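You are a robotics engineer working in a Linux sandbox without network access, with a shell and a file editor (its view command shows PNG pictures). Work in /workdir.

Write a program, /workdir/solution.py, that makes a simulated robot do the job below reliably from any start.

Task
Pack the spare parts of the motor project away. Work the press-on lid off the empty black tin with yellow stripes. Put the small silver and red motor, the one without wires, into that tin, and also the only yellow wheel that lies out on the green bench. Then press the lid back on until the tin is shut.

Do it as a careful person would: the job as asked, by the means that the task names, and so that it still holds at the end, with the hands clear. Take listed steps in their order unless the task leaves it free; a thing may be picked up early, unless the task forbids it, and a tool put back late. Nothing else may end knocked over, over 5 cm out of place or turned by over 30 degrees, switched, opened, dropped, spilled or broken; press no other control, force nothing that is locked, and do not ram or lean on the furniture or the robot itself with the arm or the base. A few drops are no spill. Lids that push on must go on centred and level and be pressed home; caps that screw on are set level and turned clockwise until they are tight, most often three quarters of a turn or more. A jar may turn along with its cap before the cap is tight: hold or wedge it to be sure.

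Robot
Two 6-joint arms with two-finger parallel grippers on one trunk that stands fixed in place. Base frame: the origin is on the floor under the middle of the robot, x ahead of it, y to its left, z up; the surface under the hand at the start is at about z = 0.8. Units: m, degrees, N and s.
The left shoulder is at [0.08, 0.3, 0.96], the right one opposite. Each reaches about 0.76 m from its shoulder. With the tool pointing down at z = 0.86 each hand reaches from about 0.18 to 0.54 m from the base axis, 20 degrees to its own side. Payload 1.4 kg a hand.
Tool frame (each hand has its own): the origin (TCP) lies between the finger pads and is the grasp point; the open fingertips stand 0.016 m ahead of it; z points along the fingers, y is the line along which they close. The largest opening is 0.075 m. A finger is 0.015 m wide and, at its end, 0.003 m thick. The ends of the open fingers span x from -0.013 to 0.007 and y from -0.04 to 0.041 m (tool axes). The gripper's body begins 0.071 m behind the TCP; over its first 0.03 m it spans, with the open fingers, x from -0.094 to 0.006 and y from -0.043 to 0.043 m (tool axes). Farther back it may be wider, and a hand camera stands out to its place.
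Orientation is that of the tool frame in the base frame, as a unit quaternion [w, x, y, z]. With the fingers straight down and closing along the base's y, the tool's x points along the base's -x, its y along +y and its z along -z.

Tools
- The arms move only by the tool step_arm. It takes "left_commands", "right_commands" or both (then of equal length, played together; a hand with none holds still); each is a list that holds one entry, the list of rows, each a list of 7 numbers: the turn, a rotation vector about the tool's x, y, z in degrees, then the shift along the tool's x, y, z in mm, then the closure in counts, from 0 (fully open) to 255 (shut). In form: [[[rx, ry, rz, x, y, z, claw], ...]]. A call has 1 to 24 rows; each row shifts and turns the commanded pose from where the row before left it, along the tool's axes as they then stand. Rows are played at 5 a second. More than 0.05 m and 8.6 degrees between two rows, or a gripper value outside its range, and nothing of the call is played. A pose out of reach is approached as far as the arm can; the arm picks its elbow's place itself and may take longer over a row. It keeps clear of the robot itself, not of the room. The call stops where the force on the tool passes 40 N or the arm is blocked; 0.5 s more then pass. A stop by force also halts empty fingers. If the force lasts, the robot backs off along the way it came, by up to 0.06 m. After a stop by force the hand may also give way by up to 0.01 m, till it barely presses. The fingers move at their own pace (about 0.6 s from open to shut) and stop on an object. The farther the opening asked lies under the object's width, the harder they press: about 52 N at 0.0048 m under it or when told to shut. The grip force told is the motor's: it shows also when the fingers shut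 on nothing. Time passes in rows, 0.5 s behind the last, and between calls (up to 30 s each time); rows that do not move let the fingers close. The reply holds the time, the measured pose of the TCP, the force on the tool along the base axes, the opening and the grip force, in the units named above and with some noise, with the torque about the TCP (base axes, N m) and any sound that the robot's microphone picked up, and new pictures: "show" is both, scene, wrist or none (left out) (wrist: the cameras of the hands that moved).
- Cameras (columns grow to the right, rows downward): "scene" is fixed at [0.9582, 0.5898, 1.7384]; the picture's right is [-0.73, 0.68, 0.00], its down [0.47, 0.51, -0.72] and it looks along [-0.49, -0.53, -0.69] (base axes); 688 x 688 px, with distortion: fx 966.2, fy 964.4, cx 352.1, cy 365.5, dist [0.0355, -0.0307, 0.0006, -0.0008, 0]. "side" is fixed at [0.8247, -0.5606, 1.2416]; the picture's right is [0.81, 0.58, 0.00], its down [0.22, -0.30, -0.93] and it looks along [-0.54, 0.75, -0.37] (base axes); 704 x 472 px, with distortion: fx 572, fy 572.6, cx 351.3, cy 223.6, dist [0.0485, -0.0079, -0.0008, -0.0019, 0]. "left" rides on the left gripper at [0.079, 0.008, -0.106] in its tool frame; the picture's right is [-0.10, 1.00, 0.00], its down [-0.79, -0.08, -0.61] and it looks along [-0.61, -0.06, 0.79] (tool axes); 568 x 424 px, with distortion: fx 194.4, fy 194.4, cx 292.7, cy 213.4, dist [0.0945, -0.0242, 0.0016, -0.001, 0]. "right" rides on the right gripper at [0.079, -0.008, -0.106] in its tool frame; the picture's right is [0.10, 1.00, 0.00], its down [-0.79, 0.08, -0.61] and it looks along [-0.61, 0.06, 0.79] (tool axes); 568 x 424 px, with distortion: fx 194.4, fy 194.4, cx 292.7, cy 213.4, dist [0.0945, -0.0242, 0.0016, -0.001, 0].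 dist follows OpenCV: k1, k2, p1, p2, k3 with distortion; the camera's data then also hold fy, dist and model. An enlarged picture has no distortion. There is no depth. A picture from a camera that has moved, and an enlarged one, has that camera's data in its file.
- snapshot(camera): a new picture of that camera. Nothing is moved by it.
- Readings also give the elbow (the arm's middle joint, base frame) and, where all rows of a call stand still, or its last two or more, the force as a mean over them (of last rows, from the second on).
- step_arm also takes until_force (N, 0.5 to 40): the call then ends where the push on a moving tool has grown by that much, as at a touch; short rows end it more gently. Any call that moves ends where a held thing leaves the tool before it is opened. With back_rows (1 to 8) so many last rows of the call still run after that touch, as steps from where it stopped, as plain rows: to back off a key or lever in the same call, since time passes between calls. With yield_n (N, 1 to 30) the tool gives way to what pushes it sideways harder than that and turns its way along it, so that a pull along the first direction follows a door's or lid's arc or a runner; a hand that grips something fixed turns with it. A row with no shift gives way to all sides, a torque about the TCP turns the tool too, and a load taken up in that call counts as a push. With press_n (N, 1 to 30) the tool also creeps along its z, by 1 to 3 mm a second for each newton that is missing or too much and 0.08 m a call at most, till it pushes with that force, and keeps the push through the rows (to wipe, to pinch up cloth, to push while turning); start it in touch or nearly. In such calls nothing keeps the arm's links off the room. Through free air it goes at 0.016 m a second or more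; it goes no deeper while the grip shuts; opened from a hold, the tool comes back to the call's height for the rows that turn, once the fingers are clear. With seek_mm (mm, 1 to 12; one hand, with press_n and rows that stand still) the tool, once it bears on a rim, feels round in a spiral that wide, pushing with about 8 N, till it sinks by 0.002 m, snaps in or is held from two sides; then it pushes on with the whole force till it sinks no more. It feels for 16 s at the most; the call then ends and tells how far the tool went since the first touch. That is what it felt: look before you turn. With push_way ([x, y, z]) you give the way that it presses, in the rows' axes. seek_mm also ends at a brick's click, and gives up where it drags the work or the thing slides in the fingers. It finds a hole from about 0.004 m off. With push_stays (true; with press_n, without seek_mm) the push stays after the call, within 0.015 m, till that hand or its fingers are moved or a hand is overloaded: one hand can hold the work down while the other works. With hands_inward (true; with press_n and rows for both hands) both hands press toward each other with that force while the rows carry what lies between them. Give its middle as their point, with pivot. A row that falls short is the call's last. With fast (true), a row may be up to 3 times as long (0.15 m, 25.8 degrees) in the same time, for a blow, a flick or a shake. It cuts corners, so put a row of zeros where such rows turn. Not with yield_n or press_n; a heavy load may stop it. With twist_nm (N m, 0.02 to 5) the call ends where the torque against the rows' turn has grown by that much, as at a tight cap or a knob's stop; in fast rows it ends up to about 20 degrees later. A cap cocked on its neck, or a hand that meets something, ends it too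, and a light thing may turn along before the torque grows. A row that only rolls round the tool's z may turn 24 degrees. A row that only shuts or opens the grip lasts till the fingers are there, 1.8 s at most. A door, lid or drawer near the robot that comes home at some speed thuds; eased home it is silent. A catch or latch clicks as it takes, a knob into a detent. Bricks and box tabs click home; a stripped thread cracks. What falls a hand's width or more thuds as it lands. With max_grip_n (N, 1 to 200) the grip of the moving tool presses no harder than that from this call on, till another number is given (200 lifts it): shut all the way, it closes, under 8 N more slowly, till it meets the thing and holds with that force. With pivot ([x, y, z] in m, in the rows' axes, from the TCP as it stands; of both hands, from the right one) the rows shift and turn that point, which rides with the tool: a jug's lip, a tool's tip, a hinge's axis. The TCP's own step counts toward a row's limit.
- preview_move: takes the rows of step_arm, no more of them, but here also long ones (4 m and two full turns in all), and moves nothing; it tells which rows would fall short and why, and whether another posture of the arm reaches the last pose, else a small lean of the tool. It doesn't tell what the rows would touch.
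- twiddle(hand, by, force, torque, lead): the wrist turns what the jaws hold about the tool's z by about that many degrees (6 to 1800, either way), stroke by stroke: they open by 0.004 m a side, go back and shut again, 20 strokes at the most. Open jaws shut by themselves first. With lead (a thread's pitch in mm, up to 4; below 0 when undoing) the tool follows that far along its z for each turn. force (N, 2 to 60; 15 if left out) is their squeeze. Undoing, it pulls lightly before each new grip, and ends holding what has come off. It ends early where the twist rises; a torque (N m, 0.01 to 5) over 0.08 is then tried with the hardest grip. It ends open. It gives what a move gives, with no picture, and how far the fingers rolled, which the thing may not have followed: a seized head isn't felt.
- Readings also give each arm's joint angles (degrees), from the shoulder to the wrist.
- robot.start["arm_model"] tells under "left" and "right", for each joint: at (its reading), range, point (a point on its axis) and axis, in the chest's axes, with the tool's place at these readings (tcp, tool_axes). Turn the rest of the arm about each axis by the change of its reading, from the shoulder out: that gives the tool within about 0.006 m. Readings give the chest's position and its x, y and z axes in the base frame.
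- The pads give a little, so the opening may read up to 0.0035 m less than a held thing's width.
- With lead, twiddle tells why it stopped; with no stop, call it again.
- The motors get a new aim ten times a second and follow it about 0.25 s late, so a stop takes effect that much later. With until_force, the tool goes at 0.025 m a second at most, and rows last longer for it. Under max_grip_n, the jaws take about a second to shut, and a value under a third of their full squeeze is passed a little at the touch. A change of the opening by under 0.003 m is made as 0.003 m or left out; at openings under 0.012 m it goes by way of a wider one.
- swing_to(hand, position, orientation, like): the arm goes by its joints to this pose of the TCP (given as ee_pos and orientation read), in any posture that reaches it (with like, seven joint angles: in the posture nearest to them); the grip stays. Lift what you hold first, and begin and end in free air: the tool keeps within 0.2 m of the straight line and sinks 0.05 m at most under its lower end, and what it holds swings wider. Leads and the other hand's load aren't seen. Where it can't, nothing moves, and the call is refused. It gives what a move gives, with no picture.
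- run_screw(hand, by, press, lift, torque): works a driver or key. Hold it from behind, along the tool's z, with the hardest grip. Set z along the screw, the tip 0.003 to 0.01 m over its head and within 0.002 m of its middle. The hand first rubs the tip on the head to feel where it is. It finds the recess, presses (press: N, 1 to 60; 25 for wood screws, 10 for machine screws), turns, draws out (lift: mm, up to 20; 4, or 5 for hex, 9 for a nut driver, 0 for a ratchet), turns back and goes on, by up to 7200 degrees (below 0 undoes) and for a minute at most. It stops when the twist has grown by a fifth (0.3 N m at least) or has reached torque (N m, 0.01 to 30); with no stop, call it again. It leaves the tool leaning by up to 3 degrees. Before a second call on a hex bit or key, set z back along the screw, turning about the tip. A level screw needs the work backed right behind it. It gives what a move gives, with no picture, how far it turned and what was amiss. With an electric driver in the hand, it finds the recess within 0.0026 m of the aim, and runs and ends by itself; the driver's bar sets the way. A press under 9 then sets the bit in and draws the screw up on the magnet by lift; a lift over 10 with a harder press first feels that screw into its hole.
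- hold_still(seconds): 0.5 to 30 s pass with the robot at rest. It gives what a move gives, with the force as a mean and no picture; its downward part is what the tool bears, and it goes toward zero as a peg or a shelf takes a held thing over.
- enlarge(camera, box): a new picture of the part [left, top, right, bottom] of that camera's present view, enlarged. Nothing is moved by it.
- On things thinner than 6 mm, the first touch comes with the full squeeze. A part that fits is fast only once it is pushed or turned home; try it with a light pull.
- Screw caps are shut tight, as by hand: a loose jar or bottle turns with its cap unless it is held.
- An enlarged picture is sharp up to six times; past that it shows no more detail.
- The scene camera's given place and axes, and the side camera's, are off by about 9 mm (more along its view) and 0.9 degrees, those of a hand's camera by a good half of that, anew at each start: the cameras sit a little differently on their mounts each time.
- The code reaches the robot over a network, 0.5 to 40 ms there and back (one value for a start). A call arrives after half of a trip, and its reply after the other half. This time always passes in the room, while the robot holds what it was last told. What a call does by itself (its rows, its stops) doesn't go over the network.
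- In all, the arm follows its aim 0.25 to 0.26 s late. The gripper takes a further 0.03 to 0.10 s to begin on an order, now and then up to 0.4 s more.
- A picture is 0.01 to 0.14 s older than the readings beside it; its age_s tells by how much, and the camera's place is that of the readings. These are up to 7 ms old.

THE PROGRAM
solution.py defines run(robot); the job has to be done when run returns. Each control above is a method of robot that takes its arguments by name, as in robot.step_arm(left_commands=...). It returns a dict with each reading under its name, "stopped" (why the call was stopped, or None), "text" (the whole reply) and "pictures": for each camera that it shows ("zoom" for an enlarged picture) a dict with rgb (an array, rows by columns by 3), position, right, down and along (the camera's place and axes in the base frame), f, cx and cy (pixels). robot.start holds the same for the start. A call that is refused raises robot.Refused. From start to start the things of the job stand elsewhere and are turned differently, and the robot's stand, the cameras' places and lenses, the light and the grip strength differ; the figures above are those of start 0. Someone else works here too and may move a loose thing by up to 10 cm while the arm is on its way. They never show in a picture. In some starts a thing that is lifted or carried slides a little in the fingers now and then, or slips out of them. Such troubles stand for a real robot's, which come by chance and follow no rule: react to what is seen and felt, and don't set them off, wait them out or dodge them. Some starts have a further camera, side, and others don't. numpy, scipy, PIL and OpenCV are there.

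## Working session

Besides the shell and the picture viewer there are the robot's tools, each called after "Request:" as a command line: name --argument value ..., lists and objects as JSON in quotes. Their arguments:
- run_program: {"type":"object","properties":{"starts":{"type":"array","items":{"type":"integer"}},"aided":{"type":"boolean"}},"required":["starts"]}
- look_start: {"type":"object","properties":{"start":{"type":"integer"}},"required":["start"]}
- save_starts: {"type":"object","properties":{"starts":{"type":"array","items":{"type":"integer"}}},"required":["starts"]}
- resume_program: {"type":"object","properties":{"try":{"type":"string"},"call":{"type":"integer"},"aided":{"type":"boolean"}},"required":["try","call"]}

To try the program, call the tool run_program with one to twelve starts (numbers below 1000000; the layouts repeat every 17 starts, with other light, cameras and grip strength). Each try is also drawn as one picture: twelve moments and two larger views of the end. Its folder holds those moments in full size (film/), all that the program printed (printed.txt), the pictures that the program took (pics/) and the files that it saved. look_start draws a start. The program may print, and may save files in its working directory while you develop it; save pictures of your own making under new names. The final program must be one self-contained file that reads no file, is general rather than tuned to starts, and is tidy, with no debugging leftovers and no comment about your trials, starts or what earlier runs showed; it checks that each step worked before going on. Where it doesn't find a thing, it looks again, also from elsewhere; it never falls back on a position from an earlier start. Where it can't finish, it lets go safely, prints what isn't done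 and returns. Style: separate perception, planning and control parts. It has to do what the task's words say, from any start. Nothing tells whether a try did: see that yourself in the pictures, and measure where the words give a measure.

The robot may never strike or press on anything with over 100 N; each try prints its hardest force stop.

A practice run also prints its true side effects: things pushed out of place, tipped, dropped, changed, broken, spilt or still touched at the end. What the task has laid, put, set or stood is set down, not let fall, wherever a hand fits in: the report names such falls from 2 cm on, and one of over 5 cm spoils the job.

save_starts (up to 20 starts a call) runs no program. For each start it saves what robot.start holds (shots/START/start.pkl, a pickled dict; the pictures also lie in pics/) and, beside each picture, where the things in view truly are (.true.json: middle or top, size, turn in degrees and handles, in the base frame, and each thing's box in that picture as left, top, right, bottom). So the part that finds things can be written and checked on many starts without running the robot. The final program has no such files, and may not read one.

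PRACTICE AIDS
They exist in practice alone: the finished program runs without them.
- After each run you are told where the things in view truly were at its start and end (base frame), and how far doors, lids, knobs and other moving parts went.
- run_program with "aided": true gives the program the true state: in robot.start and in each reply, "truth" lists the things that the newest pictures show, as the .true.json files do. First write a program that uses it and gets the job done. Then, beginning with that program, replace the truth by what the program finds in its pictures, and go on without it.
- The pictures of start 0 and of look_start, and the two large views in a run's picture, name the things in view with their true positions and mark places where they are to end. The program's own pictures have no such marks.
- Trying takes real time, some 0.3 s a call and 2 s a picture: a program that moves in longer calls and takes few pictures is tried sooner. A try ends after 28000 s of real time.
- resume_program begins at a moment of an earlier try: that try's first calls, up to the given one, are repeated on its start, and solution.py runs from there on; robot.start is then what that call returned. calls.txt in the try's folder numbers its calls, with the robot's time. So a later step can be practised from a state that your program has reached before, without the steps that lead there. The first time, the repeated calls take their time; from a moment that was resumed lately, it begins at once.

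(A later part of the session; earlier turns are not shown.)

Request:
run_program --starts '[8,10,13,14,3,5]'

```text
start 8: the program ran to its end; ended at 213 s after 219 calls; force stops 0; side effects: none; picture: runs/037_start8/film.png
truly, at the start (base frame, m): empty wax polish tin middle [0.443, 0.076, 0.835], turned -42.0 degrees; spare motor middle [0.465, -0.052, 0.808], turned -90.0 degrees; push-on toy wheel middle [0.343, 0.195, 0.803], turned -132.0 degrees; wood offcut middle [0.58, -0.34, 0.805], turned -75.0 degrees; lid middle [0.443, 0.076, 0.873], turned -42.0 degrees; white motor lead end middle [0.602, -0.179, 0.801], turned 26.0 degrees; sawn pine block middle [0.65, -0.285, 0.81], turned 5.0 degrees; white motor lead middle [0.614, -0.152, 0.809]; blue motor lead end middle [0.642, -0.187, 0.801], turned 174.0 degrees; lolly stick middle [0.553, 0.525, 0.801], turned -92.0 degrees; blue motor lead middle [0.633, -0.156, 0.809]; wired motor middle [0.625, -0.123, 0.808], turned 90.0 degrees; toy phone bottle middle [0.618, 0.097, 0.81], turned 87.0 degrees; hot glue stick middle [0.629, 0.481, 0.803], turned -171.0 degrees; hot glue stick middle [0.646, 0.465, 0.803], turned 177.0 degrees; lolly stick middle [0.575, 0.54, 0.801], turned -87.0 degrees
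truly, at the end (base frame, m): empty wax polish tin middle [0.442, 0.077, 0.835], turned -43.0 degrees; wood offcut middle [0.565, -0.43, 0.805], turned -35.0 degrees; wood offcut middle [0.58, -0.34, 0.805], turned -75.0 degrees; lolly stick middle [0.553, 0.525, 0.801], turned -92.0 degrees; lid middle [0.442, 0.077, 0.873], turned -43.0 degrees; lolly stick middle [0.575, 0.54, 0.801], turned -87.0 degrees; hot glue stick middle [0.629, 0.481, 0.803], turned -171.0 degrees; sanding block middle [0.61, -0.53, 0.815], turned -10.0 degrees; sawn pine block middle [0.65, -0.285, 0.81], turned 5.0 degrees; hot glue stick middle [0.646, 0.465, 0.803], turned 177.0 degrees; white motor lead end middle [0.602, -0.179, 0.801], turned 26.0 degrees; wood offcut middle [0.675, -0.42, 0.804], turned 5.0 degrees; hot glue stick middle [0.667, 0.47, 0.803], turned 4.0 degrees; white motor lead middle [0.614, -0.152, 0.809]; blue motor lead end middle [0.642, -0.187, 0.801], turned 174.0 degrees; blue motor lead middle [0.633, -0.156, 0.809]
truly, parts that move: wired motor shaft turns from 0 (shut) to 360 (open) degrees: 0 at the start, 0 to 0 on the way, 0 at the end; red push-in terminal turns from 0 (shut) to 90 (open) degrees: 0 at the start, 0 to 0 on the way, 0 at the end; black push-in terminal turns from 0 (shut) to 90 (open) degrees: 0 at the start, 0 to 0 on the way, 0 at the end; red spare motor shaft turns from 0 (shut) to 360 (open) degrees: 0 at the start, 0 to 0 on the way, -0 at the end; pinwheel pin turns from 0 (shut) to 360 (open) degrees: 0 at the start, 0 to 0 on the way, 0 at the end
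00 foot 90 flank 76 mouth 67
[190]   line_up tin h 84.0 err [ 0.5 -0.4  0.2] [ 0.1 -0.1  0. ]
[191]     see lid #61 [437.9  68.4 893. ] lean 0.4 loose_dot 100 loose_top 98 loose_foot 16
[191]   lid in hand [ 2.13  0.95 16.77] 0.4 21
[203]     see tin #62 [437.3  67.1 811.2] lean 0.1 rim 100 band 100 foot 93 flank 75 dot 100
[203]   seat offset [0.15 0.06 3.96]
[206]     see tin #63 [436.9  67.6 812.9] lean 0.5 rim 63 band 96 foot 95 flank 70 lid 70 dot 80
[206]   lid offset [0.25 0.01 0.95]
[211]   press 5 [-0.21  0.76 72.63]
[212]   press 12 [-2.32  0.32 70.69]
[213]     heard snap
[213]   press 18 [-3.49  0.7  67.52]
[217]     see tin #64 [436.3  67.6 811.4] lean 0.6 rim 99 band 100 foot 90 flank 70 lid 91 dot 100
[217]   lid offset [ 0.07 -0.09 -0.14]
[217] DONE pressing the lid on
The parts are packed and the tin is shut.
calls 219 t 212.6 looks 47 place: n 22 iters 0.7 unsettled 1
.............................................................................................................................................................................................................................................................................................................................................................................................................................................................................................................................................................................................................................................................................................................................................................................................................................................................................................................................................................................................................................................................................................................................................................................................................................................................................................................................................................................................................................................................................................................................................................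...................................................................................................

start 10: the program ran to its end; ended at 218 s after 241 calls; force stops 0; side effects: none; picture: runs/037_start10/film.png
truly, at the start (base frame, m): empty wax polish tin middle [0.45, 0.126, 0.835], turned -172.0 degrees; spare motor middle [0.515, -0.102, 0.808], turned -90.0 degrees; push-on toy wheel middle [0.531, 0.239, 0.803], turned -97.0 degrees; lid middle [0.45, 0.126, 0.873], turned -172.0 degrees; lolly stick middle [0.603, 0.475, 0.801], turned -92.0 degrees; white motor lead middle [0.664, -0.202, 0.809]; lolly stick middle [0.625, 0.49, 0.801], turned -87.0 degrees; sawn pine block middle [0.7, -0.335, 0.81], turned 5.0 degrees; wired motor middle [0.675, -0.173, 0.808], turned 90.0 degrees; hot glue stick middle [0.679, 0.431, 0.803], turned -171.0 degrees; hot glue stick middle [0.696, 0.415, 0.803], turned 177.0 degrees; hot glue stick middle [0.717, 0.42, 0.803], turned 4.0 degrees; red push-in terminal middle [0.757, -0.259, 0.809], turned to 0.0 degrees (shut 0.0, open 90.0); black push-in terminal middle [0.757, -0.241, 0.809], turned to 0.0 degrees (shut 0.0, open 90.0); toy phone bottle middle [0.668, 0.047, 0.81], turned 87.0 degrees; battery box switch middle [0.776, -0.25, 0.83], slid to -0.0 (shut 0.0, open 0.008)
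truly, at the end (base frame, m): empty wax polish tin middle [0.45, 0.126, 0.835], turned -171.0 degrees; lid middle [0.45, 0.126, 0.873], turned -180.0 degrees; lolly stick middle [0.603, 0.475, 0.801], turned -92.0 degrees; wood offcut middle [0.63, -0.39, 0.805], turned -75.0 degrees; wood offcut middle [0.615, -0.48, 0.805], turned -35.0 degrees; lolly stick middle [0.625, 0.49, 0.801], turned -87.0 degrees; hot glue stick middle [0.679, 0.431, 0.803], turned -171.0 degrees; sawn pine block middle [0.7, -0.335, 0.81], turned 5.0 degrees; hot glue stick middle [0.696, 0.415, 0.803], turned 177.0 degrees; sanding block middle [0.66, -0.58, 0.815], turned -10.0 degrees; hot glue stick middle [0.717, 0.42, 0.803], turned 4.0 degrees; wood offcut middle [0.725, -0.47, 0.804], turned 5.0 degrees
truly, parts that move: red push-in terminal turns from 0 (shut) to 90 (open) degrees: 0 at the start, 0 to 0 on the way, 0 at the end; black push-in terminal turns from 0 (shut) to 90 (open) degrees: 0 at the start, 0 to 0 on the way, 0 at the end; battery box switch slides from 0 (shut) to 8 (open) mm: -0 at the start, -0 to -0 on the way, -0 at the end; red spare motor shaft turns from 0 (shut) to 360 (open) degrees: 0 at the start, 0 to 0 on the way, 0 at the end; pinwheel pin turns from 0 (shut) to 360 (open) degrees: 0 at the start, 0 to 0 on the way, 0 at the end; wired motor shaft turns from 0 (shut) to 360 (open) degrees: 0 at the start, 0 to 0 on the way, 0 at the end
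2] lean 0.4 loose_dot 100 loose_top 98 loose_foot 11
[214]   lid in hand [ 3.36  0.48 15.78] 0.4 20
[217]     see tin #67 [446.1 122.5 809.8] lean 0.1 rim 97 band 100 foot 88 flank 83 dot 100
[217]   seat offset [ 0.17 -0.85  5.21]
[220]     see tin #68 [446.1 122.6 809.7] lean 0.1 rim 97 band 100 foot 83 flank 80 dot 100
[220]   seat offset [-0.32 -0.29  2.61]
[223]     see tin #69 [445.9 121.9 810.5] lean 0.2 rim 96 band 100 foot 90 flank 89 dot 100
[223]   lid offset [ 0.78 -0.18  0.68]
[233]   press 5 [-1.07 -0.09 73.64]
[234]   press 12 [-1.85  1.09 71.71]
[235]     heard snap
[235]   press 18 [-3.33  1.14 69.08]
[239]     see tin #70 [446.5 122.5 810.2] lean 0.1 rim 94 band 100 foot 83 flank 89 lid 100 dot 100
[239]   lid offset [ 0.26 -0.19 -0.33]
[239] DONE pressing the lid on
The parts are packed and the tin is shut.
calls 241 t 218.2 looks 53 place: n 25 iters 0.7 unsettled 0
.............................................................................................................................................................................................................................................................................................................................................................................................................................................................................................................................................................................................................................................................................................................................................................................................................................................................................................................................................................................................................................................................................................................................................................................................................................................................................................................................................................................................................................................................................................................................................................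...................................................................................................

start 13: the program ran to its end; ended at 260 s after 288 calls; force stops 0; side effects: none; picture: runs/037_start13/film.png
truly, at the start (base frame, m): empty wax polish tin middle [0.338, 0.078, 0.835], turned 163.0 degrees; spare motor middle [0.465, -0.102, 0.808], turned -90.0 degrees; push-on toy wheel middle [0.474, 0.262, 0.803], turned -37.0 degrees; wood offcut middle [0.58, -0.39, 0.805], turned -75.0 degrees; lid middle [0.338, 0.078, 0.873], turned 163.0 degrees; lolly stick middle [0.553, 0.475, 0.801], turned -92.0 degrees; white motor lead middle [0.614, -0.202, 0.809]; wood offcut middle [0.565, -0.48, 0.805], turned -35.0 degrees; sawn pine block middle [0.65, -0.335, 0.81], turned 5.0 degrees; blue motor lead middle [0.633, -0.206, 0.809]; wired motor middle [0.625, -0.173, 0.808], turned 90.0 degrees; lolly stick middle [0.575, 0.49, 0.801], turned -87.0 degrees; hot glue stick middle [0.629, 0.431, 0.803], turned -171.0 degrees; hot glue stick middle [0.646, 0.415, 0.803], turned 177.0 degrees; hot glue stick middle [0.667, 0.42, 0.803], turned 4.0 degrees; red push-in terminal middle [0.707, -0.259, 0.809], turned to 0.0 degrees (shut 0.0, open 90.0)
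truly, at the end (base frame, m): empty wax polish tin middle [0.337, 0.078, 0.835], turned 165.0 degrees; wood offcut middle [0.58, -0.39, 0.805], turned -75.0 degrees; lolly stick middle [0.553, 0.475, 0.801], turned -92.0 degrees; lid middle [0.337, 0.078, 0.873], turned 174.0 degrees; wood offcut middle [0.565, -0.48, 0.805], turned -35.0 degrees; lolly stick middle [0.575, 0.49, 0.801], turned -87.0 degrees; hot glue stick middle [0.629, 0.431, 0.803], turned -171.0 degrees; sawn pine block middle [0.65, -0.335, 0.81], turned 5.0 degrees; hot glue stick middle [0.646, 0.415, 0.803], turned 177.0 degrees; white motor lead middle [0.614, -0.202, 0.809]; sanding block middle [0.61, -0.58, 0.815], turned -10.0 degrees; blue motor lead middle [0.633, -0.206, 0.809]; hot glue stick middle [0.667, 0.42, 0.803], turned 4.0 degrees; wired motor middle [0.625, -0.173, 0.808], turned 90.0 degrees; wood offcut middle [0.675, -0.47, 0.804], turned 5.0 degrees; plywood base board middle [0.61, 0.65, 0.804], turned -86.0 degrees
truly, parts that move: red push-in terminal turns from 0 (shut) to 90 (open) degrees: 0 at the start, 0 to 0 on the way, 0 at the end; black push-in terminal turns from 0 (shut) to 90 (open) degrees: 0 at the start, 0 to 0 on the way, 0 at the end; battery box switch slides from 0 (shut) to 8 (open) mm: -0 at the start, -0 to -0 on the way, -0 at the end; red spare motor shaft turns from 0 (shut) to 360 (open) degrees: 0 at the start, 0 to 0.3 on the way, 0.3 at the end; wired motor shaft turns from 0 (shut) to 360 (open) degrees: 0 at the start, 0 to 0 on the way, 0 at the end
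] lean 0.4 loose_dot 100 loose_top 100 loose_foot 19
[256]   lid in hand [-0.55 -1.04 17.58] 0.4 21
[263]     see tin #79 [336.3  79.2 802.5] lean 0.1 rim 70 band 100 foot 90 flank 92 dot 100
[263]   seat offset [-0.12 -1.53  4.23]
[271]     see tin #80 [336.1  79.2 802.6] lean 0.1 rim 64 band 100 foot 95 flank 94 dot 100
[271]   seat offset [-0.22  0.5   2.96]
[274]     see tin #81 [336.3  79.3 803. ] lean 0.1 rim 78 band 100 foot 93 flank 91 dot 100
[274]   lid offset [ 0.35 -0.31  0.78]
[280]   press 5 [ 0.58 -0.67 75.14]
[281]   press 12 [-0.31 -0.85 74.23]
[282]     heard snap
[282]   press 18 [-1.16 -0.02 72.59]
[286]     see tin #82 [336.2  78.9 803.3] lean 0.1 rim 80 band 100 foot 98 flank 91 lid 100 dot 100
[286]   lid offset [ 0.23 -0.19 -0.39]
[286] DONE pressing the lid on
The parts are packed and the tin is shut.
calls 288 t 259.5 looks 63 place: n 29 iters 0.7 unsettled 1
.............................................................................................................................................................................................................................................................................................................................................................................................................................................................................................................................................................................................................................................................................................................................................................................................................................................................................................................................................................................................................................................................................................................................................................................................................................................................................................................................................................................................................................................................................................................................................................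...................................................................................................

start 14: the program ran to its end; ended at 212 s after 221 calls; force stops 0; side effects: none; picture: runs/037_start14/film.png
truly, at the start (base frame, m): empty wax polish tin middle [0.387, 0.078, 0.835], turned 1.0 degrees; spare motor middle [0.515, -0.102, 0.808], turned -90.0 degrees; push-on toy wheel middle [0.481, 0.235, 0.803], turned -160.0 degrees; lid middle [0.387, 0.078, 0.873], turned 1.0 degrees; wood offcut middle [0.63, -0.39, 0.805], turned -75.0 degrees; lolly stick middle [0.603, 0.475, 0.801], turned -92.0 degrees; white motor lead middle [0.664, -0.202, 0.809]; lolly stick middle [0.625, 0.49, 0.801], turned -87.0 degrees; blue motor lead middle [0.683, -0.206, 0.809]; sawn pine block middle [0.7, -0.335, 0.81], turned 5.0 degrees; wired motor middle [0.675, -0.173, 0.808], turned 90.0 degrees; hot glue stick middle [0.679, 0.431, 0.803], turned -171.0 degrees; hot glue stick middle [0.696, 0.415, 0.803], turned 177.0 degrees; hot glue stick middle [0.717, 0.42, 0.803], turned 4.0 degrees; red push-in terminal middle [0.757, -0.259, 0.809], turned to 0.0 degrees (shut 0.0, open 90.0); toy phone bottle middle [0.668, 0.047, 0.81], turned 87.0 degrees
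truly, at the end (base frame, m): empty wax polish tin middle [0.387, 0.078, 0.835], turned -1.0 degrees; lid middle [0.387, 0.078, 0.873], turned -68.0 degrees; lolly stick middle [0.603, 0.475, 0.801], turned -92.0 degrees; wood offcut middle [0.63, -0.39, 0.805], turned -75.0 degrees; wood offcut middle [0.615, -0.48, 0.805], turned -35.0 degrees; lolly stick middle [0.625, 0.49, 0.801], turned -87.0 degrees; hot glue stick middle [0.679, 0.431, 0.803], turned -171.0 degrees; hot glue stick middle [0.696, 0.415, 0.803], turned 177.0 degrees; sawn pine block middle [0.7, -0.335, 0.81], turned 5.0 degrees; white motor lead middle [0.664, -0.202, 0.809]; sanding block middle [0.66, -0.58, 0.815], turned -10.0 degrees; blue motor lead middle [0.683, -0.206, 0.809]; hot glue stick middle [0.717, 0.42, 0.803], turned 4.0 degrees; wired motor middle [0.675, -0.173, 0.808], turned 90.0 degrees
truly, parts that move: red push-in terminal turns from 0 (shut) to 90 (open) degrees: 0 at the start, 0 to 0 on the way, 0 at the end; black push-in terminal turns from 0 (shut) to 90 (open) degrees: 0 at the start, 0 to 0 on the way, 0 at the end; battery box switch slides from 0 (shut) to 8 (open) mm: -0 at the start, -0 to -0 on the way, -0 at the end; red spare motor shaft turns from 0 (shut) to 360 (open) degrees: 0 at the start, 0 to 0 on the way, 0 at the end; pinwheel pin turns from 0 (shut) to 360 (open) degrees: 0 at the start, 0 to 0 on the way, 0 at the end; wired motor shaft turns from 0 (shut) to 360 (open) degrees: 0 at the start, 0 to 0 on the way, 0 at the end
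 tin h 83.3 err [-0.2  0.5  0.4] [-0.3  0.3 -0. ]
[195]     see lid #63 [382.9  79.6 884.1] lean 0.5 loose_dot 100 loose_top 100 loose_foot 11
[195]   lid in hand [ 2.76 -0.28 15.84] 0.5 20
[201]     see tin #64 [382.4  80.2 801.3] lean 0.1 rim 70 band 100 foot 90 flank 65 dot 100
[201]   seat offset [ 0.23 -0.61  3.86]
[204]     see tin #65 [384.2  79.1 803.6] lean 1.6 rim 51 band 100 foot 10 flank 55 lid 7 dot 78
[204]   lid offset [ 0.71 -0.07  0.48]
[212]   press 5 [ 0.26  0.7  73.58]
[213]   press 12 [-0.15  0.96 72.76]
[214]   press 18 [-1.03  2.12 70.53]
[215]     heard snap
[215]   press 24 [-3.73  3.23 67.98]
[219]     see tin #66 [378.9  80.9 801.9] lean 1.7 rim 80 band 100 foot 86 flank 65 lid 100 dot 100
[219]   lid offset [ 0.21 -0.17 -0.23]
[219] DONE pressing the lid on
The parts are packed and the tin is shut.
calls 221 t 211.6 looks 49 place: n 22 iters 0.7 unsettled 0
.............................................................................................................................................................................................................................................................................................................................................................................................................................................................................................................................................................................................................................................................................................................................................................................................................................................................................................................................................................................................................................................................................................................................................................................................................................................................................................................................................................................................................................................................................................................................................................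...................................................................................................

start 3: the program ran to its end; ended at 222 s after 223 calls; force stops 0; side effects: none; picture: runs/037_start3/film.png
truly, at the start (base frame, m): empty wax polish tin middle [0.398, 0.161, 0.835], turned 42.0 degrees; spare motor middle [0.415, -0.102, 0.808], turned -90.0 degrees; push-on toy wheel middle [0.464, 0.305, 0.803], turned -139.0 degrees; lid middle [0.398, 0.161, 0.873], turned 42.0 degrees; wood offcut middle [0.53, -0.39, 0.805], turned -75.0 degrees; white motor lead middle [0.564, -0.202, 0.809]; sawn pine block middle [0.6, -0.335, 0.81], turned 5.0 degrees; lolly stick middle [0.503, 0.475, 0.801], turned -92.0 degrees; blue motor lead middle [0.583, -0.206, 0.809]; wood offcut middle [0.515, -0.48, 0.805], turned -35.0 degrees; wired motor middle [0.575, -0.173, 0.808], turned 90.0 degrees; hot glue stick middle [0.579, 0.431, 0.803], turned -171.0 degrees; lolly stick middle [0.525, 0.49, 0.801], turned -87.0 degrees; hot glue stick middle [0.596, 0.415, 0.803], turned 177.0 degrees; hot glue stick middle [0.617, 0.42, 0.803], turned 4.0 degrees; red push-in terminal middle [0.657, -0.259, 0.809], turned to 0.0 degrees (shut 0.0, open 90.0)
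truly, at the end (base frame, m): empty wax polish tin middle [0.398, 0.161, 0.835], turned 41.0 degrees; lid middle [0.398, 0.161, 0.873], turned -6.0 degrees; wood offcut middle [0.53, -0.39, 0.805], turned -75.0 degrees; lolly stick middle [0.503, 0.475, 0.801], turned -92.0 degrees; wood offcut middle [0.515, -0.48, 0.805], turned -35.0 degrees; lolly stick middle [0.525, 0.49, 0.801], turned -87.0 degrees; hot glue stick middle [0.579, 0.431, 0.803], turned -171.0 degrees; sawn pine block middle [0.6, -0.335, 0.81], turned 5.0 degrees; hot glue stick middle [0.596, 0.415, 0.803], turned 177.0 degrees; hot glue stick middle [0.617, 0.42, 0.803], turned 4.0 degrees; blue motor lead middle [0.583, -0.206, 0.809]; sanding block middle [0.56, -0.58, 0.815], turned -10.0 degrees; wood offcut middle [0.625, -0.47, 0.804], turned 5.0 degrees; wired motor middle [0.575, -0.173, 0.808], turned 90.0 degrees; red push-in terminal middle [0.657, -0.259, 0.809], turned to 0.0 degrees (shut 0.0, open 90.0); black push-in terminal middle [0.657, -0.241, 0.809], turned to 0.0 degrees (shut 0.0, open 90.0)
truly, parts that move: red push-in terminal turns from 0 (shut) to 90 (open) degrees: 0 at the start, 0 to 0 on the way, 0 at the end; black push-in terminal turns from 0 (shut) to 90 (open) degrees: 0 at the start, 0 to 0 on the way, 0 at the end; battery box switch slides from 0 (shut) to 8 (open) mm: -0 at the start, -0 to -0 on the way, -0 at the end; red spare motor shaft turns from 0 (shut) to 360 (open) degrees: 0 at the start, 0 to 0 on the way, -0 at the end; pinwheel pin turns from 0 (shut) to 360 (open) degrees: 0 at the start, 0 to 0 on the way, 0 at the end; glue gun trigger slides from 0 (shut) to 12 (open) mm: -0 at the start, -0 to -0 on the way, -0 at the end
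 0.8 loose_dot 100 loose_top 100 loose_foot 27
[183]   lid in hand [ 2.85  0.46 16.66] 0.8 32
[189]     see tin #62 [397.5 156.5 803.6] lean 0.1 rim 100 band 100 foot 100 flank 80 dot 100
[189]   seat offset [1.38 0.81 4.02]
[203]     see tin #63 [397.9 156.4 803.7] lean 0.0 rim 100 band 100 foot 100 flank 76 dot 100
[203]   seat offset [ 0.54 -0.    4.05]
[206]     see tin #64 [397.7 155.2 805.1] lean 0.5 rim 66 band 100 foot 92 flank 77 lid 100 dot 82
[206]   lid offset [0.32 0.28 0.7 ]
[214]   press 5 [ 1.62  2.36 74.8 ]
[215]   press 12 [ 0.28  1.53 72.72]
[216]     heard snap
[216]   press 18 [ 0.02 -0.56 69.46]
[220]     see tin #65 [397.2 154.7 803.8] lean 0.6 rim 100 band 100 foot 97 flank 77 lid 100 dot 100
[220]   lid offset [ 0.34  0.42 -0.39]
[220] DONE pressing the lid on
The parts are packed and the tin is shut.
calls 223 t 222.2 looks 48 place: n 23 iters 0.7 unsettled 1
.............................................................................................................................................................................................................................................................................................................................................................................................................................................................................................................................................................................................................................................................................................................................................................................................................................................................................................................................................................................................................................................................................................................................................................................................................................................................................................................................................................................................................................................................................................................................................................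...................................................................................................

start 5: the program ran to its end; ended at 292 s after 308 calls; force stops 0; side effects: none; picture: runs/037_start5/film.png
truly, at the start (base frame, m): empty wax polish tin middle [0.412, 0.15, 0.835], turned 4.0 degrees; spare motor middle [0.415, -0.102, 0.808], turned -90.0 degrees; push-on toy wheel middle [0.448, 0.243, 0.803], turned -22.0 degrees; lid middle [0.412, 0.15, 0.873], turned 4.0 degrees; wood offcut middle [0.53, -0.39, 0.805], turned -75.0 degrees; sawn pine block middle [0.6, -0.335, 0.81], turned 5.0 degrees; lolly stick middle [0.503, 0.475, 0.801], turned -92.0 degrees; wood offcut middle [0.515, -0.48, 0.805], turned -35.0 degrees; wired motor middle [0.575, -0.173, 0.808], turned 90.0 degrees; hot glue stick middle [0.579, 0.431, 0.803], turned -171.0 degrees; lolly stick middle [0.525, 0.49, 0.801], turned -87.0 degrees; hot glue stick middle [0.596, 0.415, 0.803], turned 177.0 degrees; hot glue stick middle [0.617, 0.42, 0.803], turned 4.0 degrees; red push-in terminal middle [0.657, -0.259, 0.809], turned to 0.0 degrees (shut 0.0, open 90.0); black push-in terminal middle [0.657, -0.241, 0.809], turned to 0.0 degrees (shut 0.0, open 90.0); battery box switch middle [0.676, -0.25, 0.83], slid to -0.0 (shut 0.0, open 0.008)
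truly, at the end (base frame, m): empty wax polish tin middle [0.402, 0.148, 0.835], turned -2.0 degrees; lid middle [0.402, 0.148, 0.873], turned -53.0 degrees; wood offcut middle [0.53, -0.39, 0.805], turned -75.0 degrees; lolly stick middle [0.503, 0.475, 0.801], turned -92.0 degrees; wood offcut middle [0.515, -0.48, 0.805], turned -35.0 degrees; lolly stick middle [0.525, 0.49, 0.801], turned -87.0 degrees; hot glue stick middle [0.579, 0.431, 0.803], turned -171.0 degrees; hot glue stick middle [0.596, 0.415, 0.803], turned 177.0 degrees; sawn pine block middle [0.6, -0.335, 0.81], turned 5.0 degrees; hot glue stick middle [0.617, 0.42, 0.803], turned 4.0 degrees; sanding block middle [0.56, -0.58, 0.815], turned -10.0 degrees; wired motor middle [0.575, -0.173, 0.808], turned 90.0 degrees; wood offcut middle [0.625, -0.47, 0.804], turned 5.0 degrees; red push-in terminal middle [0.657, -0.259, 0.809], turned to 0.0 degrees (shut 0.0, open 90.0); black push-in terminal middle [0.657, -0.241, 0.809], turned to 0.0 degrees (shut 0.0, open 90.0); plywood base board middle [0.56, 0.65, 0.804], turned -86.0 degrees
truly, parts that move: red push-in terminal turns from 0 (shut) to 90 (open) degrees: 0 at the start, 0 to 0 on the way, 0 at the end; black push-in terminal turns from 0 (shut) to 90 (open) degrees: 0 at the start, 0 to 0 on the way, 0 at the end; battery box switch slides from 0 (shut) to 8 (open) mm: -0 at the start, -0 to -0 on the way, -0 at the end; red spare motor shaft turns from 0 (shut) to 360 (open) degrees: 0 at the start, 0 to 0 on the way, 0 at the end; pinwheel pin turns from 0 (shut) to 360 (open) degrees: 0 at the start, 0 to 0 on the way, 0 at the end; wired motor shaft turns from 0 (shut) to 360 (open) degrees: 0 at the start, 0 to 0 on the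 way, 0 at the end
ean 0.9 loose_dot 67 loose_top 62 loose_foot 92
[268]   lid in hand [ 2.98 -0.89 13.46] 0.9 23
[282]     see tin #89 [400.  148.5 801.1] lean 0.1 rim 95 band 100 foot 93 flank 62 dot 100
[282]   seat offset [-0.28  1.14  6.06]
[285]     see tin #90 [400.2 148.1 800.8] lean 0.1 rim 93 band 100 foot 93 flank 57 dot 100
[285]   seat offset [-0.2  -0.08  2.63]
[288]     see tin #91 [400.  148.  803.3] lean 0.4 rim 61 band 100 foot 95 flank 37 lid 4 dot 100
[288]   lid offset [-0.08  0.15  0.92]
[300]   press 5 [-1.59 -0.29 73.71]
[301]   press 12 [-2.18 -0.15 72.57]
[302]     heard snap
[302]   press 18 [-2.5   0.46 70.66]
[306]     see tin #92 [399.5 148.3 801.8] lean 0.5 rim 97 band 100 foot 93 flank 55 lid 53 dot 100
[306]   lid offset [ 0.24 -0.15 -0.34]
[306] DONE pressing the lid on
The parts are packed and the tin is shut.
calls 308 t 292.2 looks 73 place: n 34 iters 0.7 unsettled 1
..........................................................................................................................................................................................................................................................................................................................................................................................................................................................................................................................................................................................................................................................................................................................................................................................................................................................................................................................................................................................................................................................................................................................................................................................................................................................................................................................................................................................................................................................................................................................................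......................................................................................................................
```

```bash
cd /workdir; cp -r src /tmp/src_v3; for s in 8 10 13 14 3 5; do echo "== $s"; grep "pry w\|heard\|Setback\|TEXT\|engage\|in tin" runs/037_start$s/printed.txt | cut -c1-120 | tr '\n' ';' | sed 's/  */ /g; s/engage/E/g; s/ *800\. *\]/]/g'; echo; done
```

```text
== 8
[14] E tin left -30 20 46 [430.91 69.77];[44] heard pop;[45] pry w 68.9 full 68.8 False;[70] E motor right 0 20 137 [446.12 -58.17];[74] E motor right 0 38 128 [463.95 -29.98];[94] E tin right 40 28 41 [439.56 67.92];[103] in tin 28 36 [ 0.11 -0.72 0.79] 0.0191;[111] E wheel left -20 20 146 [320.41 188.52];[130] E tin left -30 23 46 [435.59 84.87];[139] in tin 23 30 [ 1.32 0.59 -1.07] 0.0281;[156] E lid left -10 20 146 [416.74 242.14];[176] E tin left -30 20.635032459327867 46 [437.56 66.01];[213] heard snap;
== 10
[14] E tin left -20 20 46 [452.8 119.07];[44] pry w 68.9 push 68.9 full 68.3 tip 68.3 tip 68.3 tip 68.3 tip 68.3 True;[58] heard pop;[58] pry w 70.0 push 70.3 full 68.6 False;[84] E motor right -10 30 128 [ 506.71 -107.54];[114] E tin right 50 38 37 [446.88 120.37];[122] in tin 38 26 [0.44 0.14 0.55] 0.0189;[133] E wheel left -10 20 146 [523.32 234.56];[152] E tin left -20 23 46 [441.72 138.02];[162] in tin 23 28 [-0.53 0.5 -0.11] 0.029;[179] E lid left 0 20 146 [385.65 278.24];[203] E tin left -30 19.5788819761817 46 [445.64 119.69];[235] heard snap;
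== 13
[14] E tin left -40 20 46 [339.98 59.83];[54] heard pop;[54] pry w 70.0 push 70.6 full 69.2 tip 69.2 False;[81] E motor right 0 20 138 [ 459.74 -108.13];[111] E tin right 50 23 46 [336.03 78.7];[121] in tin 23 36 [-0.23 0.45 0. ] 0.0188;[136] E wheel left 0 20 146 [466.11 265.84];Setback: the wheel has moved;[155] E wheel left 20 20 146 [476.7 315.42];[196] E tin left -40 23 46 [338.86 59.95];[204] in tin 23 30 [-1.07 -0.62 0.54] 0.028;[221] E lid left 0 20 146 [368.65 320.03];[240] E tin left -40 20.019841769924188 46 [337.21 79.15];[282] heard snap;
== 14
[14] E tin left 30 20 42 [376.45 79.46];[39] heard pop;[39] pry w 69.9 push 69.9 full 69.2 tip 68.8 tip 68.8 False;[66] E motor right -10 20 134 [ 484.09 -117.34];[70] E motor right -20 30 125 [513.72 -95.1];[101] E tin right 50 23 45 [386. 79.5];[109] in tin 23 36 [-0.95 1.07 -0.67] 0.019;[119] E wheel left -10 20 146 [458.37 230.74];[139] E tin left -30 23 46 [393.66 68.3];[146] in tin 23 30 [-0.07 -0.05 0.66] 0.0281;[163] E lid left 0 20 146 [383.98 320.57];[184] E tin left -30 20.348803576984547 46 [383.66 80.61];[215] heard snap;
== 3
[14] E tin left -20 20 46 [406.63 159.78];[32] heard pop;[32] pry w 69.4 push 69.4 full 68.8 tip 68.8 False;[59] E motor right 0 10 144 [410.61 -97.09];[86] E tin right 50 38 37 [397.14 159.94];[97] in tin 38 26 [0.11 0.52 0.6 ] 0.0189;[106] E wheel left 0 20 146 [462.31 311.22];[126] E tin left -20 23 46 [398.29 156.89];[133] in tin 23 28 [-0.03 -0.69 -1.05] 0.0282;[150] E lid right 60 32 146 [280.29 81.05];[171] E tin right 50 31.473744406088187 33 [397.78 160.16];[216] heard snap;
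== 5
[14] E tin left -20 20 46 [420.88 137.5];[41] heard pop;[80] E motor right 0 10 144 [ 412.11 -104.78];[112] E tin right 50 38 36 [414. 150.85];[121] in tin 38 26 [ 0.33 -0.3 -0.18] 0.019;[130] E wheel left 30 10 127 [445.63 242.64];[149] E tin left -20 23 46 [409.76 165.15];[156] in tin 23 28 [ 0.79 0.4 -0.71] 0.0293;[173] E lid right 60 32 146 [300.48 78.22];[193] E tin right 50 31.22430841606768 33 [412.59 149.39];Setback: the right arm was stopped: stopped in row 1 (right hand): the held thing left the tool; the commanded pose is n;[221] E tin left -40 20 44 [397.1 153.84];[257] E tin left -20 21.392392455610228 46 [400.18 148.06];[302] heard snap;
```

View /workdir/runs/037_start13/film.png

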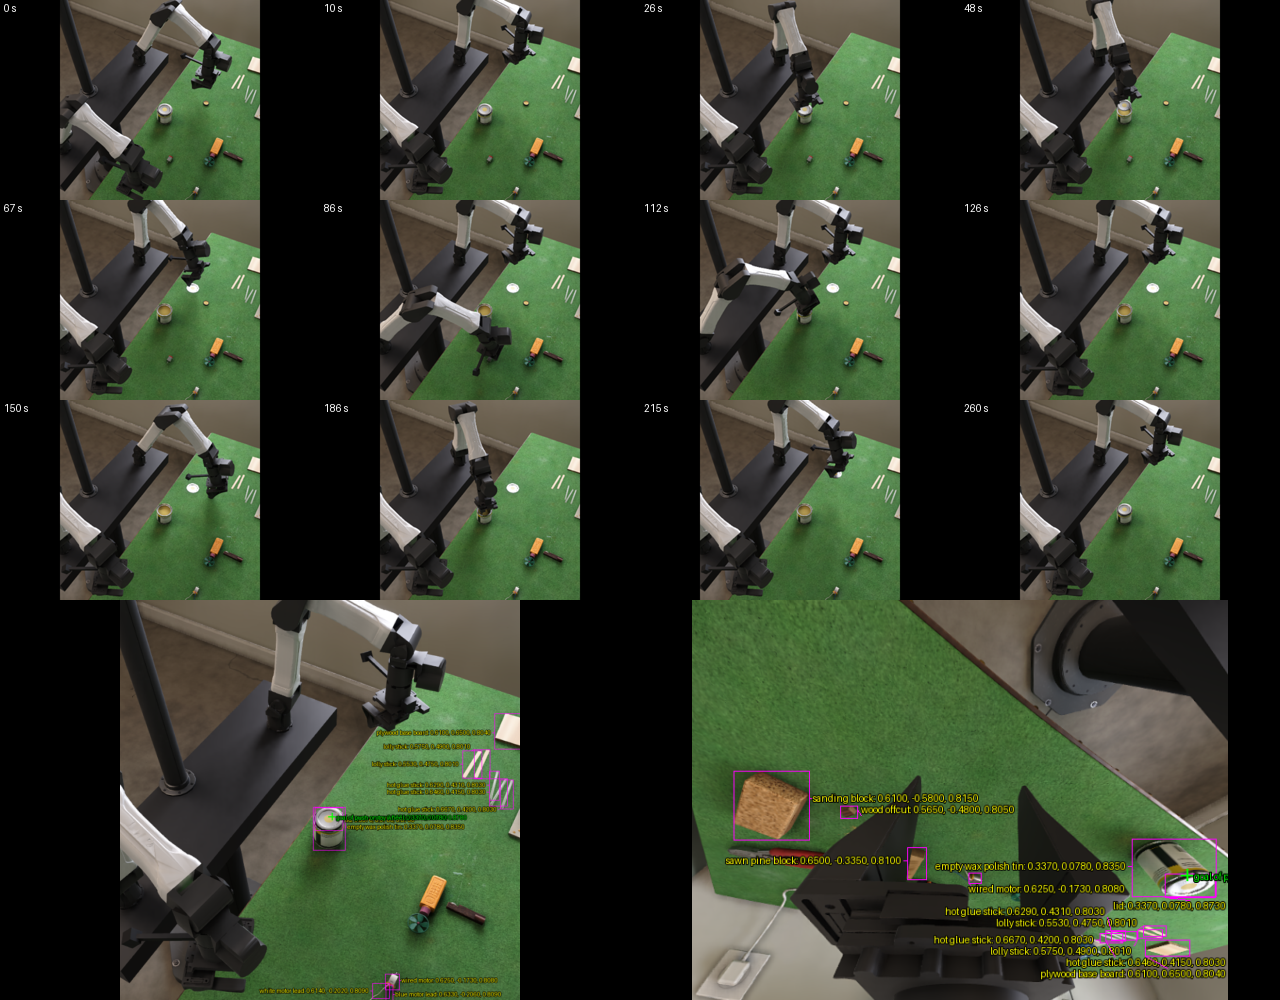

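```bash
cd /workdir && wc -l src/*.py && cat src/a_head.py
```

```text
  110 src/a_head.py
  496 src/b_see.py
  152 src/c_plan.py
  238 src/d_ctl.py
  553 src/e_job.py
 1549 total
"""Pack the spare motor and the yellow wheel into the tin, and press its lid back on.

The arms' readings are too rough for this work, so every grip is steered by the hand's own camera,
which is first tied to the fingertips that it sees. Shapes are given in mm, all else in m, N and degrees.
"""
import contextlib
import copy
import itertools
from dataclasses import dataclass
from typing import Callable

import cv2
import numpy as np
from scipy.ndimage import gaussian_filter1d, map_coordinates
from scipy.spatial.transform import Rotation

MM = 1e-3
UP = np.array([0.0, 0.0, 1.0])
BENCH = 0.80


# ---------------------------------------------------------------- geometry

def unit(v):
    v = np.asarray(v, float)
    return v / np.linalg.norm(v, axis=-1, keepdims=True)


def turn(vector):
    return Rotation.from_rotvec(vector).as_matrix()


def turn_vector(matrix):
    return Rotation.from_matrix(matrix).as_rotvec()


def yawed(yaw):
    return turn(UP * np.radians(yaw))


def upright(axis):
    """The smallest rotation that takes the vertical to `axis`."""
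    cross = np.cross(UP, unit(axis))
    sine = np.linalg.norm(cross)
    return np.eye(3) if sine < 1e-9 else turn(cross / sine * np.arctan2(sine, unit(axis)[2]))


def heading(yaw):
    angle = np.radians(yaw)
    return np.stack([np.cos(angle), np.sin(angle), np.zeros_like(angle)], -1)


def bearing(vector):
    return np.degrees(np.arctan2(vector[1], vector[0]))


def apart(a, b):
    """The level distance between points."""
    return np.linalg.norm((np.asarray(a) - b)[..., :2], axis=-1)


def ring(radius, height, count=12):
    """Points of a level circle that is given in mm."""
    return (heading(np.arange(count) * 360 / count) * radius + UP * height) * MM


def bench_grid(x_range, y_range, step):
    x, y = np.meshgrid(np.arange(*x_range, step), np.arange(*y_range, step))
    return np.column_stack([x.ravel(), y.ravel(), np.full(x.size, BENCH)])


@dataclass
class Pose:
    p: np.ndarray
    R: np.ndarray

    def __matmul__(self, other):
        return Pose(self.p + self.R @ other.p, self.R @ other.R)

    def inverse(self):
        return Pose(-self.R.T @ self.p, self.R.T)

    def apply(self, points):
        return np.asarray(points, float) @ self.R.T + self.p

    def moved(self, shift=(0, 0, 0), spin=(0, 0, 0)):
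        return Pose(self.p + np.asarray(shift, float), turn(spin) @ self.R)

    def toward(self, other, share):
        return self.moved((other.p - self.p) * share, turn_vector(other.R @ self.R.T) * share)

    def angle_to(self, other):
        return np.degrees(np.linalg.norm(turn_vector(other.R @ self.R.T)))

    @property
    def axis(self):
        return self.R[:, 2]

    @property
    def lean(self):
        return np.degrees(np.arccos(np.clip(self.R[2, 2], -1, 1)))


IDENTITY = Pose(np.zeros(3), np.eye(3))


def standing(point):
    return Pose(np.array(point, float), np.eye(3))
```

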